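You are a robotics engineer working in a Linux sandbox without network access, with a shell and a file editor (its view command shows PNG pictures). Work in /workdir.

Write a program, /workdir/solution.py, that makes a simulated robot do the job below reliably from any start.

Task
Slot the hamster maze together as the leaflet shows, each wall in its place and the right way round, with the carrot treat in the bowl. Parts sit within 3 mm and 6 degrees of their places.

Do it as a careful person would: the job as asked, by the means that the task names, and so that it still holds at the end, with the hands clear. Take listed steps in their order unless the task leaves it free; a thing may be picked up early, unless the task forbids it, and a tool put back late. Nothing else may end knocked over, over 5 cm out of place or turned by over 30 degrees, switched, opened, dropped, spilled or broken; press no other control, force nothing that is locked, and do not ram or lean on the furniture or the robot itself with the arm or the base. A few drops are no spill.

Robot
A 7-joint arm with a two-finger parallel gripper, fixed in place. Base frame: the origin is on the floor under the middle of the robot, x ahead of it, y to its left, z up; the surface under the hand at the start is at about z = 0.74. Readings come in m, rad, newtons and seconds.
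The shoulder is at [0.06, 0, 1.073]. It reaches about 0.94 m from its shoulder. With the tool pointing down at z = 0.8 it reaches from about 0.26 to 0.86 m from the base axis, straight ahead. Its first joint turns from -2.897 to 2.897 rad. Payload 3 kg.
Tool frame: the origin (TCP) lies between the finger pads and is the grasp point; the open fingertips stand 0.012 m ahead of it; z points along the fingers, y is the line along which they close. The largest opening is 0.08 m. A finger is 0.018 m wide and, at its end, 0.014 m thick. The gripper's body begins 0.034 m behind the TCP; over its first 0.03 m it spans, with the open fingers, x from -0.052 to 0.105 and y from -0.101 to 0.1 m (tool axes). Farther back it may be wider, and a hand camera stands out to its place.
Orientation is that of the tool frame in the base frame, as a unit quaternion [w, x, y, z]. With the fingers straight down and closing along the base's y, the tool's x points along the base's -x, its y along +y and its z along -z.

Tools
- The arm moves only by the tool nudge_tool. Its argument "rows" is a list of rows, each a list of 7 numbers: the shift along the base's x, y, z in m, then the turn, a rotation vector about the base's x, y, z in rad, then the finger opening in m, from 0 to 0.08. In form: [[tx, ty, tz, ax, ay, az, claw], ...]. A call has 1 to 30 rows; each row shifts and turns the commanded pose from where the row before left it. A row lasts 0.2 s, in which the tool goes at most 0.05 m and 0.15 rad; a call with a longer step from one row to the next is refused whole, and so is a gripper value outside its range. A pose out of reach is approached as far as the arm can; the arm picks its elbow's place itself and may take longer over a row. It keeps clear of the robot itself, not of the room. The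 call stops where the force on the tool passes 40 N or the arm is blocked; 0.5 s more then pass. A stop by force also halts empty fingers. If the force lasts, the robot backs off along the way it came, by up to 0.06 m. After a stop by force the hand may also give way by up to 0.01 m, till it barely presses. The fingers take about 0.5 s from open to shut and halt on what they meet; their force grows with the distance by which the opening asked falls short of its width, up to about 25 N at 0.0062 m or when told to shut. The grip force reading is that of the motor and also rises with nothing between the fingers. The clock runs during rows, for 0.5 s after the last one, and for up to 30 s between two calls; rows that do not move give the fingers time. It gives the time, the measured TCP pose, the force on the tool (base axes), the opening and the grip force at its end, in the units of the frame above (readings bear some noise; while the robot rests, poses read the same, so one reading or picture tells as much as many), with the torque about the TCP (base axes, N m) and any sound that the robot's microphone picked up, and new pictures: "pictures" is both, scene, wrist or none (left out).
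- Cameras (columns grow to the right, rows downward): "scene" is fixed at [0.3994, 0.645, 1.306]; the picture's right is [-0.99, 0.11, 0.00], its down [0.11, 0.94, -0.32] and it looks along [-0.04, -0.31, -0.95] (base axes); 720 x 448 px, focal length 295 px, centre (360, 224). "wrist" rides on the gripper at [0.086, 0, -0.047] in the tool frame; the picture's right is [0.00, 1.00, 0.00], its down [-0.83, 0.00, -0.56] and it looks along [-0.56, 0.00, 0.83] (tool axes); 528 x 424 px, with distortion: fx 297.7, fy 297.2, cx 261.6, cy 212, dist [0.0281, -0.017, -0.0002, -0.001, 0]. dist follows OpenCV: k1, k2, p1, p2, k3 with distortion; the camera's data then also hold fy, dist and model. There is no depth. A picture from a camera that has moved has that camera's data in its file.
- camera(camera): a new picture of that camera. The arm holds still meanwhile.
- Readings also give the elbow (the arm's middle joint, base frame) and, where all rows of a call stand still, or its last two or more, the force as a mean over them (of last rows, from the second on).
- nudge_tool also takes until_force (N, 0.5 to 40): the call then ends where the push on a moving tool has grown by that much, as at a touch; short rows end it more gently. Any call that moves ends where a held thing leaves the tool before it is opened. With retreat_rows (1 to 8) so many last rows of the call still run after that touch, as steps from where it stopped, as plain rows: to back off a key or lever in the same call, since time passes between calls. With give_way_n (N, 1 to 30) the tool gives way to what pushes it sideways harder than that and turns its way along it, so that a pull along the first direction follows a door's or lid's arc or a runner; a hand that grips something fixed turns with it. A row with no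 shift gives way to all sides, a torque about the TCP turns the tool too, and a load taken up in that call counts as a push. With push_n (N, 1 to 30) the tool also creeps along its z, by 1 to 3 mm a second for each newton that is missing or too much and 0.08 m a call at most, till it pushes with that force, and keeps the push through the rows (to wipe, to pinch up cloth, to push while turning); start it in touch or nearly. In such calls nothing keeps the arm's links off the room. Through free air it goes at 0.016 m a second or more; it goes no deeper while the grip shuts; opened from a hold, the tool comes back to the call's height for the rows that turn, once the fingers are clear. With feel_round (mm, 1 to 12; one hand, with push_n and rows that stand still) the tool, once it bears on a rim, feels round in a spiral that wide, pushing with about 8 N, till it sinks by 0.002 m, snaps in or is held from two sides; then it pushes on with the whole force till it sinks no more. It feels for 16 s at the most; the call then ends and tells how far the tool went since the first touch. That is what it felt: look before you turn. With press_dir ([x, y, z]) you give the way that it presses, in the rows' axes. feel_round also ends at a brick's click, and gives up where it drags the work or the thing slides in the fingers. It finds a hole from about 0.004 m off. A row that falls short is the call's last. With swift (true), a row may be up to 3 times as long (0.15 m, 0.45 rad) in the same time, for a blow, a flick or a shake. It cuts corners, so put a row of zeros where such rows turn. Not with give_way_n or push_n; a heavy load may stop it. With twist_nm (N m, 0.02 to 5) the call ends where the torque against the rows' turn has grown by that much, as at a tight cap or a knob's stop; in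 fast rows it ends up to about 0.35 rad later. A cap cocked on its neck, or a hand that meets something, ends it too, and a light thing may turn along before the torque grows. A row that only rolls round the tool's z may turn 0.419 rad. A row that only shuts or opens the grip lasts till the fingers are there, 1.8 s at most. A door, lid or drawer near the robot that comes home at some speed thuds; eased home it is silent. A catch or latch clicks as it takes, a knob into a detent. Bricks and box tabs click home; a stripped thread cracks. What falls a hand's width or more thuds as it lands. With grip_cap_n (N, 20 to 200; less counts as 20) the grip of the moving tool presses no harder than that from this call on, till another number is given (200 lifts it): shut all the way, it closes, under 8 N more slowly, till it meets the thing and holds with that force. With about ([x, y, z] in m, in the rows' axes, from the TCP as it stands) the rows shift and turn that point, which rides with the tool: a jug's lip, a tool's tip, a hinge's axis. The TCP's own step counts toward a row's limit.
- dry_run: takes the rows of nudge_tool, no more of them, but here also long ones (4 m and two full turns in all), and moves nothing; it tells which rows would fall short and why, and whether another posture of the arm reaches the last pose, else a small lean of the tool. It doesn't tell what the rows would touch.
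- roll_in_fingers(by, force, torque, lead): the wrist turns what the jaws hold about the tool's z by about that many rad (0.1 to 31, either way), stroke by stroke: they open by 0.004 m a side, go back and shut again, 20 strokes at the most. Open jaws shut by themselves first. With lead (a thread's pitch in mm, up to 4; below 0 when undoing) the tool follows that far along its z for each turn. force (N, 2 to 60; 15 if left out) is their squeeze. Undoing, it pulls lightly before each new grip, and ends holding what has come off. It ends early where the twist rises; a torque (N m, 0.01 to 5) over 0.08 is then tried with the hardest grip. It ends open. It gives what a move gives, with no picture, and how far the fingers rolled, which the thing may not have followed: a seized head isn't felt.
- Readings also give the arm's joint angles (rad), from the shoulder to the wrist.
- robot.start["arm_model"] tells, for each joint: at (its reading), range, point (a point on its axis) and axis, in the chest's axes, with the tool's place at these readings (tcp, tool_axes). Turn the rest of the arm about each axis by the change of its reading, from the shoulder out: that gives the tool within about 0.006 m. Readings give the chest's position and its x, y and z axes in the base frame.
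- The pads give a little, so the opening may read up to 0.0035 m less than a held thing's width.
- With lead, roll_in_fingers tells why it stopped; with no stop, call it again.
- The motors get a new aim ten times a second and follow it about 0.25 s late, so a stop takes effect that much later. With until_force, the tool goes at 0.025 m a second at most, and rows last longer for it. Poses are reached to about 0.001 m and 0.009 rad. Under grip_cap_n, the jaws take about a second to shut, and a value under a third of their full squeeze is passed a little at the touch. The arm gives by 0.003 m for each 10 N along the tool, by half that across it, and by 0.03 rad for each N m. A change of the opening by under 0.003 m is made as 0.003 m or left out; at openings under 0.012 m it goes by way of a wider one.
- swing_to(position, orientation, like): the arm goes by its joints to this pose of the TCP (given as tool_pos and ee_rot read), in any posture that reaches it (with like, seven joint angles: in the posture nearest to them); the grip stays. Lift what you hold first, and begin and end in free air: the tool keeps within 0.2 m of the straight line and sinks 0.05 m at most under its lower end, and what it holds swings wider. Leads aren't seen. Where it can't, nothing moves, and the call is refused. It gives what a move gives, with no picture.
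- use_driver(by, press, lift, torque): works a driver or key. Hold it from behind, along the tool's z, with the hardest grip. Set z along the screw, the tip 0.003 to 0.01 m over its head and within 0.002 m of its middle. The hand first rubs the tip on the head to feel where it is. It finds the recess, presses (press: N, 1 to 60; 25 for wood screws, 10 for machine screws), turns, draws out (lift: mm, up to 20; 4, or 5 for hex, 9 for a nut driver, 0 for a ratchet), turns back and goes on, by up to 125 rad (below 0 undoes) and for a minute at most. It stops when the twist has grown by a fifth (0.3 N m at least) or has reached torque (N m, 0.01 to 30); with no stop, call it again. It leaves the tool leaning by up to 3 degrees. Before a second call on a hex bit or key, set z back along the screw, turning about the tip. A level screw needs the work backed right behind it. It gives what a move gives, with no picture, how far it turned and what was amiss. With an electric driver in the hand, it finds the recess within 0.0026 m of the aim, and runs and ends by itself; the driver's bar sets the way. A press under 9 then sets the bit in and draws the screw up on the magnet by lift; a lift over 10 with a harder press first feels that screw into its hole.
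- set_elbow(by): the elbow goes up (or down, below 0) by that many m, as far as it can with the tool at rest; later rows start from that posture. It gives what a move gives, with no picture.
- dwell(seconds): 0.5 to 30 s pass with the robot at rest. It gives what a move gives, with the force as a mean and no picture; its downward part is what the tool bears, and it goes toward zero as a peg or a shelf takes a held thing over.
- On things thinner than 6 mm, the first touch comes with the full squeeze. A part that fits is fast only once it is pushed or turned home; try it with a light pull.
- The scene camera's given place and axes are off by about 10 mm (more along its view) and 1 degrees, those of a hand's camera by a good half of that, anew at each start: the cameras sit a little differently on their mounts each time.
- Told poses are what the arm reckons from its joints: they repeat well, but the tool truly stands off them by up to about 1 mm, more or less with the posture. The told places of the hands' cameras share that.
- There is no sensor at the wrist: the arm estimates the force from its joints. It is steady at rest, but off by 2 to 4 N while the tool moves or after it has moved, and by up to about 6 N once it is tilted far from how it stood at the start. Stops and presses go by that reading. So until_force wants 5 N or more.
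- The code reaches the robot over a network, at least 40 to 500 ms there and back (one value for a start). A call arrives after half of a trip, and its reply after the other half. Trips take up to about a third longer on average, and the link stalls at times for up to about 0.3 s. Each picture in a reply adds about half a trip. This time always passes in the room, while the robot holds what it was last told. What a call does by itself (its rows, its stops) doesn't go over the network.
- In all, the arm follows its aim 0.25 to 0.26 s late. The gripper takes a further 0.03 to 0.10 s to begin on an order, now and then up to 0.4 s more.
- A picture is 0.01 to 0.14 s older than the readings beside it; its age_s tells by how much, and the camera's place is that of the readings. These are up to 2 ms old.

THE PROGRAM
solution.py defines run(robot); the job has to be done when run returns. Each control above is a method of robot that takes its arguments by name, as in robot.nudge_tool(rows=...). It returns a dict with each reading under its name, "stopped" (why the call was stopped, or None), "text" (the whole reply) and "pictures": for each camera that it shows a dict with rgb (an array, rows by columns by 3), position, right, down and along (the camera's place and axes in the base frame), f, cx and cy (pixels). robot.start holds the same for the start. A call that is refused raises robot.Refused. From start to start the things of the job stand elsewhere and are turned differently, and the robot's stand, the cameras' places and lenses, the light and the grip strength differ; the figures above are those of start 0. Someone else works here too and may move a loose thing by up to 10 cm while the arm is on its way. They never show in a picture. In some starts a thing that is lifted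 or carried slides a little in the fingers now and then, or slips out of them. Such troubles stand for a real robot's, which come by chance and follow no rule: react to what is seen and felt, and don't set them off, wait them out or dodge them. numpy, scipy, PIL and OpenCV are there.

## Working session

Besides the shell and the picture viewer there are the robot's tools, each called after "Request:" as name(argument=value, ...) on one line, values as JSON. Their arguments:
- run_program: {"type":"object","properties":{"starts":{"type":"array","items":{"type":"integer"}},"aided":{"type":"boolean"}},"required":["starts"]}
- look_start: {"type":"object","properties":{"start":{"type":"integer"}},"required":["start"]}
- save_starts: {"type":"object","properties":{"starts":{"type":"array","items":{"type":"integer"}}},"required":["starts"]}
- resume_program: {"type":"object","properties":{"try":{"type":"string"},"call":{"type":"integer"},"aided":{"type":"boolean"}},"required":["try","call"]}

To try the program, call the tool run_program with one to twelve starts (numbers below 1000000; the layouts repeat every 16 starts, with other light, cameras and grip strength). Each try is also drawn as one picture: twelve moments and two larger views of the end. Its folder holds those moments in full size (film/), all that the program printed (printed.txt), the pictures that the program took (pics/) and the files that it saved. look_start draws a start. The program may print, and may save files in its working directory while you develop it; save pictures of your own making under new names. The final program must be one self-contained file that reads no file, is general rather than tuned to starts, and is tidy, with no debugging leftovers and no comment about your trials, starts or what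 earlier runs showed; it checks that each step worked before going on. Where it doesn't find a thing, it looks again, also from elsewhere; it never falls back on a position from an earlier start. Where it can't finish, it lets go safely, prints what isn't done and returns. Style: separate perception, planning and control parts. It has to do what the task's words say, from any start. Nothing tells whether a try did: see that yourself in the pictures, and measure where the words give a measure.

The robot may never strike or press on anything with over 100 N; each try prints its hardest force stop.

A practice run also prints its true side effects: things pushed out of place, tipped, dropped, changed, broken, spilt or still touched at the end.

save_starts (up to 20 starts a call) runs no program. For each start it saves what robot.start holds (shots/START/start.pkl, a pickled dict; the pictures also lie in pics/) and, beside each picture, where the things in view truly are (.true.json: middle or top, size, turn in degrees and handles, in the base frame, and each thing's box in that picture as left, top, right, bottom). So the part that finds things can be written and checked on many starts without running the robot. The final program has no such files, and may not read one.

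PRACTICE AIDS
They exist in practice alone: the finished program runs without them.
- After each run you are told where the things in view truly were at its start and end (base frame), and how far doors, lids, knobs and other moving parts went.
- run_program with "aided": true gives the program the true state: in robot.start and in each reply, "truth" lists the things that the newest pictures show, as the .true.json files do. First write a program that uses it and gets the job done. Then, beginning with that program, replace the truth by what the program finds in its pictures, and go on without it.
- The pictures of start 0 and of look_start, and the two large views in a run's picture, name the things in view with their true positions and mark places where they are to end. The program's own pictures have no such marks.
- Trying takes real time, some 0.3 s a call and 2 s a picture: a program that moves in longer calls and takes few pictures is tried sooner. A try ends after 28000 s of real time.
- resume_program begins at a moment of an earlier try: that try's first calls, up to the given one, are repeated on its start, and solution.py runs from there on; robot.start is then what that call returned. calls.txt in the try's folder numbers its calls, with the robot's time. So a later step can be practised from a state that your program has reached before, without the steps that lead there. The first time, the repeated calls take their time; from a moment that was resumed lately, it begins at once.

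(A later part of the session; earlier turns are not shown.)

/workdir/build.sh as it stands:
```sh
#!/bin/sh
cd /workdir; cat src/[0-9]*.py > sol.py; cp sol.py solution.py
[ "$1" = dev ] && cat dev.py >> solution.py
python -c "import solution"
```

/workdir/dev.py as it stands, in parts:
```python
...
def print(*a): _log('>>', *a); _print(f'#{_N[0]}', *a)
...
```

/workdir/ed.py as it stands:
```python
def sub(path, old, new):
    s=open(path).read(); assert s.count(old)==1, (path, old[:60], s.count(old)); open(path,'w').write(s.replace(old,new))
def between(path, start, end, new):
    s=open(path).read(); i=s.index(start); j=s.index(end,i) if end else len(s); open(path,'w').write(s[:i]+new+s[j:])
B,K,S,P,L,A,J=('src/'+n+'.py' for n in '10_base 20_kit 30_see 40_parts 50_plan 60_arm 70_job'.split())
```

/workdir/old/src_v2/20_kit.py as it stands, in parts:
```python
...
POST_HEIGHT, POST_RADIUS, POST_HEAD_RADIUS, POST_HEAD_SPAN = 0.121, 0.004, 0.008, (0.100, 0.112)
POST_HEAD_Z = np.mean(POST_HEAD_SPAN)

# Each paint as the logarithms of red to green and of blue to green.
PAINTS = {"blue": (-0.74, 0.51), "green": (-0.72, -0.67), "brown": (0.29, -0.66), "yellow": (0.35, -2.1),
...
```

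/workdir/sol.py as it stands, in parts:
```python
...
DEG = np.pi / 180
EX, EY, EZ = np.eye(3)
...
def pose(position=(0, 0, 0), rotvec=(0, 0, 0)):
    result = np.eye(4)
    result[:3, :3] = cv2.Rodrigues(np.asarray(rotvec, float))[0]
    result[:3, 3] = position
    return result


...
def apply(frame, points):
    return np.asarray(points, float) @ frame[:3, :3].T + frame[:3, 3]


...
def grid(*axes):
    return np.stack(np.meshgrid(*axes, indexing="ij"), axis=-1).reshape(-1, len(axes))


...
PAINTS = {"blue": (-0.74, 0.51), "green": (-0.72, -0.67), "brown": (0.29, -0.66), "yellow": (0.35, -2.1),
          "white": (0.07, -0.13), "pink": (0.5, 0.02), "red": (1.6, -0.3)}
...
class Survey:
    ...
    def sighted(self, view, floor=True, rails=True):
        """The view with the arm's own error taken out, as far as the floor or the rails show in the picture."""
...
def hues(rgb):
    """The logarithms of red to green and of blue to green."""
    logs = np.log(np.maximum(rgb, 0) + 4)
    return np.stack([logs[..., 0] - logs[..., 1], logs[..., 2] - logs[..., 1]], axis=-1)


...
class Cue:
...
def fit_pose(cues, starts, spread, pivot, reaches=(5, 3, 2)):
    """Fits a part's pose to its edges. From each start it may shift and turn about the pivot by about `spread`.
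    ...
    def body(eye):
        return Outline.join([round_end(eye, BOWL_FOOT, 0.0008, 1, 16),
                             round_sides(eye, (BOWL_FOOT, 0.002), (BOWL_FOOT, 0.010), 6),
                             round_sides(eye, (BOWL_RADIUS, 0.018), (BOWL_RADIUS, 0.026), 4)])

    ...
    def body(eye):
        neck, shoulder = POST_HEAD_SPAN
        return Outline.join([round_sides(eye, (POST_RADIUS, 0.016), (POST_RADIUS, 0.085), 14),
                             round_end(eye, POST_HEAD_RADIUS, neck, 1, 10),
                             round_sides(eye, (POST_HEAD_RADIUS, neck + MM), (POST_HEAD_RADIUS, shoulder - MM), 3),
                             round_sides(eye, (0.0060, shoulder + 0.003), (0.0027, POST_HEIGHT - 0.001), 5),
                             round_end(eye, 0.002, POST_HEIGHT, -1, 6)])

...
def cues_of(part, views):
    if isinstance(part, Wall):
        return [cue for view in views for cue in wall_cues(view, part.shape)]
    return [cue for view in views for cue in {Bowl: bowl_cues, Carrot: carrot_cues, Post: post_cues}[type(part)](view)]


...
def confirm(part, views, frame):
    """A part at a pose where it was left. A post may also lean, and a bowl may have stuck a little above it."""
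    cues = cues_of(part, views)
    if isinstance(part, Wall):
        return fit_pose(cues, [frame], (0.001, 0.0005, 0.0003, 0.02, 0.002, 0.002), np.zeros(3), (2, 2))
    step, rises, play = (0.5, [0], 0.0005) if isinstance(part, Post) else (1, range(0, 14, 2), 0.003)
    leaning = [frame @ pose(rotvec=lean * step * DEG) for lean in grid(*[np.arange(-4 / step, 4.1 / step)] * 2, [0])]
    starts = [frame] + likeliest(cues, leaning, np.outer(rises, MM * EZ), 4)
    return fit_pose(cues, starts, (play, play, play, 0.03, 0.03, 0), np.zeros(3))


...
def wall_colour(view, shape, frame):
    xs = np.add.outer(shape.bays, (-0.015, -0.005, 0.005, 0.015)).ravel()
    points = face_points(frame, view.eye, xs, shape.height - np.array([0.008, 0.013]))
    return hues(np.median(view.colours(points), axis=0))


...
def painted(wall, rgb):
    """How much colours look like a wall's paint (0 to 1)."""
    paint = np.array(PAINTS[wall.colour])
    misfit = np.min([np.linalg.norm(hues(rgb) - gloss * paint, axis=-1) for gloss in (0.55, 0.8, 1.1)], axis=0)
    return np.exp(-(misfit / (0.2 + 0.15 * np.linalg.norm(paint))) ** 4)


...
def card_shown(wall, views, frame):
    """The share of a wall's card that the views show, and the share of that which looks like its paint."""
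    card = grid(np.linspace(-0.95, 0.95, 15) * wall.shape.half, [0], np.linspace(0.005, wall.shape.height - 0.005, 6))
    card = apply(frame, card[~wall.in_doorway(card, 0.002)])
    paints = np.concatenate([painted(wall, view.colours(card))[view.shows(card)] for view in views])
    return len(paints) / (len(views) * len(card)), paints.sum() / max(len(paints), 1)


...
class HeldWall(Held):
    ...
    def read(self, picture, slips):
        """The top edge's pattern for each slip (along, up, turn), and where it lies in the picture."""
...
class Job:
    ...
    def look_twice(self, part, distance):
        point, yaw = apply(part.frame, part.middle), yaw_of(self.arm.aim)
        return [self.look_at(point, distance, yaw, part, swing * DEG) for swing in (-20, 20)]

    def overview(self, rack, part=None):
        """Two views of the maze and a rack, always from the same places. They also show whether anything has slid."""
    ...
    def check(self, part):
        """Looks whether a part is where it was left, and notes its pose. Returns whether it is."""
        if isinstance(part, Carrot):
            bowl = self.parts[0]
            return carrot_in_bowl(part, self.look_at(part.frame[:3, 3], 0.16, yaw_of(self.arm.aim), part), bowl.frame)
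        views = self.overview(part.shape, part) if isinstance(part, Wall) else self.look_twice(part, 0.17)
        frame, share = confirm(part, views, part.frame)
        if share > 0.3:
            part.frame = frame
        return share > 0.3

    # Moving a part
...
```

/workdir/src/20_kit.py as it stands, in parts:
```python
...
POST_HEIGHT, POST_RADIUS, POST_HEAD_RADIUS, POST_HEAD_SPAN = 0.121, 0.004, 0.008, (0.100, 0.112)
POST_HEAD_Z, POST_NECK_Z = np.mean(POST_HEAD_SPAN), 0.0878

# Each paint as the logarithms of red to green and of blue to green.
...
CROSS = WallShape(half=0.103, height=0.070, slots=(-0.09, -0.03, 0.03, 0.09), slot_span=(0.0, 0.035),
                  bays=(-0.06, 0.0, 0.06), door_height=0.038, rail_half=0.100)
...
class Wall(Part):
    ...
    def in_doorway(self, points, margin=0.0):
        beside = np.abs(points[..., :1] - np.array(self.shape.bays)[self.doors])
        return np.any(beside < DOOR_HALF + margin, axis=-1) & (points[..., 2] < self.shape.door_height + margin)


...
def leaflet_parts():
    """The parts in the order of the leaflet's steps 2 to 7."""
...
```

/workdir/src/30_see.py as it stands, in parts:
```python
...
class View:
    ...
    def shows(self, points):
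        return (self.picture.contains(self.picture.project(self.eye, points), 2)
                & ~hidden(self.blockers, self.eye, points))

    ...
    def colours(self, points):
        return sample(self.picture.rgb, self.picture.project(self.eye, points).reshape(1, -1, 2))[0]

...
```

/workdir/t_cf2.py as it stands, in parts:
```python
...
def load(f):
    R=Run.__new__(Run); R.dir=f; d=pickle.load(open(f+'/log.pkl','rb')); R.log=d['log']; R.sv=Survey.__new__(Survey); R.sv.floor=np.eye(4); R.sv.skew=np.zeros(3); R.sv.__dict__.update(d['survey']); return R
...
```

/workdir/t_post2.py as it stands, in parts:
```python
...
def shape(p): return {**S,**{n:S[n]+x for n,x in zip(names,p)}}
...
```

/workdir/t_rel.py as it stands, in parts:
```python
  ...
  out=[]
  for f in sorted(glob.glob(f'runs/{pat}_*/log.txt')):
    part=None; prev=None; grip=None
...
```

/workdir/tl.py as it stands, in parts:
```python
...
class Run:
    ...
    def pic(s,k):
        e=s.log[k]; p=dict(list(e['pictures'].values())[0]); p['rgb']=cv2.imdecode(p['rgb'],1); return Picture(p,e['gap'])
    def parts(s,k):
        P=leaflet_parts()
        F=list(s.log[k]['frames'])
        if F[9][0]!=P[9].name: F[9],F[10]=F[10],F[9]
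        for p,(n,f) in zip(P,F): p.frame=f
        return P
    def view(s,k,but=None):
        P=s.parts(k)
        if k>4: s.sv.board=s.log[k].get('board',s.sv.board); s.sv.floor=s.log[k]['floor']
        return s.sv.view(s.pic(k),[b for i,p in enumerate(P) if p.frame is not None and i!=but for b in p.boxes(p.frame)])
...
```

```bash
cd /workdir && sed -n '/^def hues/,/^def /p' src/*.py | head -8; sed -n '/^class Picture/,/def project/p' src/30_see.py; grep -n "PAINTS\|painted(" src/*.py; cat > t_hue.py <<'E'
from tl import *
import re, sol
out=[]
for d in sorted(glob.glob('runs/063_*')+glob.glob('runs/054_*')+glob.glob('runs/053_*')):
    try: R=Run(d[5:])
    except Exception as e: continue
    txt=open(d+'/log.txt').read()
    for m in re.finditer(r'confirm pic(\d+) (\w+ \w+ wall) ([\d.]+)',txt):
        k=int(m[1]); P=R.parts(k+1 if k+1<len(R.log) else k)
        c=[p for p in P if p.name==m[2] and p.frame is not None and np.linalg.norm(p.frame[:2,3]-p.home[:2,3])<.01]
        if not c: continue
        w=c[-1]; i=P.index(w)
        views=[R.view(j,i) for j in (k-1,k)]
        card = grid(np.linspace(-0.95, 0.95, 15) * w.shape.half, [0], np.linspace(0.005, w.shape.height - 0.005, 6))
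        card = apply(w.frame, card[~w.in_doorway(card, 0.002)])
        cols=np.concatenate([v.colours(card)[v.shows(card)] for v in views])
        j=7 if w.shape is CROSS else 10
        P0=R.parts(11); w0=P0[i]; v0=R.view(j,i)
        out.append((d[5:],w.name,cols,wall_colour(v0,w.shape,w0.frame)))
pickle.dump(out,open('hue.pkl','wb'))
E
OMP_NUM_THREADS=1 python t_hue.py; python - <<'E'
from tl import *
out=pickle.load(open('hue.pkl','rb')); P={p.name:p for p in leaflet_parts()}
for n in sorted({o[1] for o in out}):
    O=[o for o in out if o[1]==n]; s=np.array([painted(P[n],o[2]).mean() for o in O]); H=np.array([np.median(hues(o[2]),0) for o in O]); M=np.array([o[3] for o in O])
    print(n,len(O),'share',np.percentile(s,[0,10,50]),'hue',H.min(0),H.max(0),'rack',M.min(0),M.max(0),'diff',(H-M).mean(0),(H-M).std(0))
for o in out:
    if '217' in o[0]: print(o[1],np.percentile(hues(o[2]),[10,50,90],axis=0).T,np.median(o[2],0),o[3])
E
```

```text
def hues(rgb):
    """The logarithms of red to green and of blue to green."""
    logs = np.log(np.maximum(rgb, 0) + 4)
    return np.stack([logs[..., 0] - logs[..., 1], logs[..., 2] - logs[..., 1]], axis=-1)


def colour_mask(part, rgb):
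class Picture:
    """A picture with its lens, the told pose of its camera (base frame) and the finger opening at the time."""

    def __init__(self, data, gap):
        self.rgb = np.asarray(data["rgb"], np.float32)
        self.size = np.array(self.rgb.shape[1::-1])
        self.focal = np.array([data["f"], data.get("fy", data["f"])], float)
        self.centre = np.array([data["cx"], data["cy"]], float)
        self.dist = np.array(data.get("dist", np.zeros(5)), float)
        axes = Rotation.from_matrix(np.array([data["right"], data["down"], data["along"]]).T)
        self.told = pose(data["position"], axes.as_rotvec())
        self.gap = gap

    @property
    def pixels(self):
        return np.stack(np.meshgrid(*map(np.arange, self.size)), axis=-1)

    @property
    def wood(self):
        """The image in which bare wood stands out."""
        return self.rgb[..., :2].mean(axis=2)

    def project(self, eye, points):
src/20_kit.py:41:PAINTS = {"blue": (-0.74, 0.51), "green": (-0.72, -0.67), "brown": (0.29, -0.66), "yellow": (0.35, -2.1),
src/40_parts.py:334:def painted(wall, rgb):
src/40_parts.py:336:    paint = np.array(PAINTS[wall.colour])
src/40_parts.py:353:    return change * painted(wall, now)
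src/40_parts.py:429:    paints = np.concatenate([painted(wall, view.colours(card))[view.shows(card)] for view in views])
src/70_job.py:158:        misfit = np.linalg.norm(np.array([PAINTS[wall.colour] for wall in walls])[:, None] - colours, axis=2)
blue long wall 36 share [0.62 0.81 0.82] hue [-0.65  0.25] [-0.17  0.5 ] rack [-0.77  0.38] [-0.5  0.6] diff [ 0.17 -0.1 ] [0.06 0.04]
brown cross wall 64 share [0.05 0.19 0.53] hue [ 0.3  -1.13] [ 0.66 -0.59] rack [ 0.23 -0.83] [ 0.38 -0.48] diff [ 0.17 -0.22] [0.11 0.12]
brown long wall 36 share [0.74 0.8  0.88] hue [ 0.26 -0.84] [ 0.45 -0.57] rack [ 0.21 -0.83] [ 0.35 -0.56] diff [ 0.07 -0.02] [0.02 0.02]
green long wall 35 share [0.41 0.57 0.77] hue [-0.57 -0.88] [-0.29 -0.56] rack [-0.82 -0.82] [-0.56 -0.54] diff [ 0.25 -0.04] [0.06 0.04]
pink cross wall 32 share [0.46 0.49 0.63] hue [ 0.44 -0.21] [0.67 0.04] rack [ 0.42 -0.07] [0.56 0.12] diff [ 0.05 -0.1 ] [0.05 0.03]
red cross wall 35 share [0.6  0.65 0.73] hue [ 1.38 -0.46] [ 1.66 -0.17] rack [ 1.57 -0.47] [ 1.83 -0.09] diff [-0.13  0.01] [0.12 0.07]
white cross wall 39 share [0.24 0.43 0.6 ] hue [ 0.05 -0.51] [ 0.25 -0.12] rack [ 0.02 -0.21] [ 0.13 -0.05] diff [ 0.06 -0.15] [0.03 0.06]
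yellow long wall 35 share [0.8  0.86 0.92] hue [ 0.25 -2.05] [ 0.39 -1.34] rack [ 0.29 -2.42] [ 0.48 -2.07] diff [-0.03  0.57] [0.03 0.19]
blue long wall [[-0.63 -0.48  0.19]
 [-0.16  0.41  0.48]] [22.19 38.37 58.78] [-0.61  0.48]
brown long wall [[ 0.31  0.36  0.51]
 [-0.93 -0.7  -0.58]] [90.74 62.   29.55] [ 0.33 -0.7 ]
```

```bash
cd /workdir && python - <<'E'
from ed import *
sub(P,'''    """A part at a pose where it was left. A post may also lean, and a bowl may have stuck a little above it."""
    cues = cues_of(part, views)
    if isinstance(part, Wall):
        return fit_pose(cues, [frame], (0.001, 0.0005, 0.0003, 0.02, 0.002, 0.002), np.zeros(3), (2, 2))
''','''    """A part at a pose where it was left. A post or a wall may lean, and a bowl may have stuck a little above it."""
    cues = cues_of(part, views)
    if isinstance(part, Wall):
        starts = [frame @ pose(rotvec=lean * DEG * EX) for lean in (0, -2.5, 2.5)]
        return fit_pose(cues, starts, (0.001, 0.0005, 0.0003, 0.02, 0.002, 0.002), np.zeros(3), (2, 2))
''')
sub(J,'''        views = self.overview(part.shape, part) if isinstance(part, Wall) else self.look_twice(part, 0.17)
        frame, share = confirm(part, views, part.frame)
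        if share > 0.3:
            part.frame = frame
        return share > 0.3
''','''        looks = ([partial(self.overview, part.shape, part), partial(self.look_twice, part, 0.27)]
                 if isinstance(part, Wall) else [partial(self.look_twice, part, 0.17)])
        for look in looks:
            frame, share = confirm(part, look(), part.frame)
            if share > 0.3:
                part.frame = frame
                return True
        return False
''')
E
./build.sh; python - <<'E'
from tl import *
import sol
out=pickle.load(open('hue.pkl','rb')); P={p.name:p for p in leaflet_parts()}
for n,cands in (('green long wall',[(-0.72,-0.67),(-0.62,-0.72),(-0.58,-0.78)]),('blue long wall',[(-0.74,0.51),(-0.62,0.47)])):
  for c in cands:
    sol.PAINTS[P[n].colour]=c
    s=np.array([painted(P[n],o[2]).mean() for o in out if o[1]==n]); print(n,c,np.percentile(s,[0,10,50]))
E
cat > t_cf3.py <<'E'
from tl import *
import re
res={}
for d in sorted(glob.glob('runs/063_*')+glob.glob('runs/054_*')):
    R=Run(d[5:]); txt=open(d+'/log.txt').read()
    for m in re.finditer(r'confirm pic(\d+) (\w+ \w+ wall) ([\d.]+)',txt):
        k=int(m[1]); P=R.parts(k)
        c=[p for p in P if p.name==m[2] and p.frame is not None and np.linalg.norm(p.frame[:2,3]-p.home[:2,3])<.01]
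        if not c: continue
        w=c[-1]; i=P.index(w)
        views=[R.sv.sighted(R.view(j,i)) for j in (k-1,k)]
        f,s=confirm(w,views,w.frame)
        nx=P[i+1]; neg=np.nan
        if isinstance(nx,Wall) and nx.shape is w.shape:
            neg=confirm(nx,[R.sv.sighted(R.view(j,i+1)) for j in (k-1,k)],R.sv.floor@nx.home)[1]
        res.setdefault((i,w.name),[]).append((float(m[3]),s,neg,np.arctan2(f[2,1],f[2,2])/DEG))
for n,v in sorted(res.items()):
    v=np.array(v); print(n,len(v),'old',np.percentile(v[:,0],[0,50]),'new',np.percentile(v[:,1],[0,50]),'next absent max',v[:,2].max().round(2),'roll',v[:,3].min().round(1),v[:,3].max().round(1))
E
OMP_NUM_THREADS=1 timeout 550 python t_cf3.py
```

```text
green long wall (-0.72, -0.67) [0.41 0.57 0.77]
green long wall (-0.62, -0.72) [0.62 0.71 0.84]
green long wall (-0.58, -0.78) [0.71 0.79 0.87]
blue long wall (-0.74, 0.51) [0.62 0.81 0.82]
blue long wall (-0.62, 0.47) [0.71 0.81 0.83]
(2, 'blue long wall') 24 old [0.56 0.69] new [0.6 0.7] next absent max 0.32 roll -1.3 2.4
(3, 'brown long wall') 24 old [0.58 0.69] new [0.62 0.71] next absent max 0.48 roll -1.9 3.0
(4, 'green long wall') 24 old [0.3  0.58] new [0.52 0.62] next absent max 0.57 roll -2.1 2.5
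(5, 'yellow long wall') 23 old [0.45 0.64] new [0.54 0.65] next absent max nan roll -2.4 2.8
(6, 'white cross wall') 23 old [0.59 0.67] new [0.59 0.66] next absent max 0.27 roll -0.8 0.4
(7, 'red cross wall') 23 old [0.47 0.63] new [0.48 0.64] next absent max 0.29 roll -0.2 1.0
(8, 'brown cross wall') 21 old [0.53 0.64] new [0.55 0.65] next absent max 0.3 roll -0.6 1.7
(9, 'pink cross wall') 21 old [0.48 0.58] new [0.49 0.59] next absent max 0.75 roll -1.7 0.8
(10, 'brown cross wall') 21 old [0.46 0.64] new [0.47 0.64] next absent max nan roll -1.6 0.3
```

```bash
cd /workdir && sed -i 's/"green": (-0.72, -0.67)/"green": (-0.62, -0.75)/; s/"blue": (-0.74, 0.51)/"blue": (-0.66, 0.48)/' src/20_kit.py && ./build.sh && cat > t_cf4.py <<'E'
from tl import *
import re
res={}
for d in sorted(glob.glob('runs/063_*')):
    R=Run(d[5:]); txt=open(d+'/log.txt').read()
    for m in re.finditer(r'confirm pic(\d+) (\w+ \w+ wall) ([\d.]+)',txt):
        k=int(m[1]); P=R.parts(k)
        c=[p for p in P if p.name==m[2] and p.frame is not None and np.linalg.norm(p.frame[:2,3]-p.home[:2,3])<.01]
        if not c: continue
        w=c[-1]; i=P.index(w); nx=P[i+1]
        views=[R.sv.sighted(R.view(j,i)) for j in (k-1,k)]
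        res.setdefault((i,w.name,'present'),[]).append((0,card_shown(w,views,w.frame)[1]))
        if isinstance(nx,Wall) and nx.shape is w.shape:
            views=[R.sv.sighted(R.view(j,i+1)) for j in (k-1,k)]
            f,neg=confirm(nx,views,R.sv.floor@nx.home)
            res.setdefault((i+1,nx.name,'absent'),[]).append((neg,card_shown(nx,views,f)[1]))
for n,v in sorted(res.items()):
    v=np.array(v); print(n,'edges',np.percentile(v[:,0],[0,50,100]),'paint',np.percentile(v[:,1],[0,50,100]))
E
OMP_NUM_THREADS=1 timeout 550 python t_cf4.py
```

```text
(2, 'blue long wall', 'present') edges [0. 0. 0.] paint [0.66 0.82 0.83]
(3, 'brown long wall', 'absent') edges [0.11 0.2  0.32] paint [0.73 0.84 0.94]
(3, 'brown long wall', 'present') edges [0. 0. 0.] paint [0.74 0.89 0.95]
(4, 'green long wall', 'absent') edges [0.19 0.26 0.48] paint [0.01 0.02 0.15]
(4, 'green long wall', 'present') edges [0. 0. 0.] paint [0.63 0.8  0.92]
(5, 'yellow long wall', 'absent') edges [0.17 0.46 0.51] paint [0.1  0.37 0.43]
(5, 'yellow long wall', 'present') edges [0. 0. 0.] paint [0.73 0.92 0.94]
(6, 'white cross wall', 'present') edges [0. 0. 0.] paint [0.42 0.57 0.67]
(7, 'red cross wall', 'absent') edges [0.17 0.18 0.27] paint [0.   0.   0.01]
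(7, 'red cross wall', 'present') edges [0. 0. 0.] paint [0.61 0.76 0.82]
(8, 'brown cross wall', 'absent') edges [0.14 0.19 0.25] paint [0.62 0.68 0.87]
(8, 'brown cross wall', 'present') edges [0. 0. 0.] paint [0.14 0.3  0.44]
(9, 'pink cross wall', 'absent') edges [0.13 0.21 0.3 ] paint [0.   0.02 0.04]
(9, 'pink cross wall', 'present') edges [0. 0. 0.] paint [0.46 0.65 0.72]
(10, 'brown cross wall', 'absent') edges [0.24 0.32 0.36] paint [0.73 0.76 0.83]
(10, 'brown cross wall', 'present') edges [0. 0. 0.] paint [0.54 0.76 0.87]
```

```bash
cd /workdir && grep -n -B2 -A1 "POST_NECK_Z = \|POST_NECK_Z =" src/20_kit.py; python - <<'E'
from ed import *
sub(K,'''POST_HEAD_Z, POST_NECK_Z = np.mean(POST_HEAD_SPAN), 0.0878
''','''POST_HEAD_Z = np.mean(POST_HEAD_SPAN)
POST_NECK_Z = 0.0878  # Held here, a post's head is well clear of the pads, and its tip of the gripper's body.
''')
E
./build.sh dev && python lint.py 120
```

```text
36-CARROT_SIDE = 0.015
37-POST_HEIGHT, POST_RADIUS, POST_HEAD_RADIUS, POST_HEAD_SPAN = 0.121, 0.004, 0.008, (0.100, 0.112)
38:POST_HEAD_Z, POST_NECK_Z = np.mean(POST_HEAD_SPAN), 0.0878
39-
unused run
local likeliest {'row'}
local measure {'view'}
long []
```

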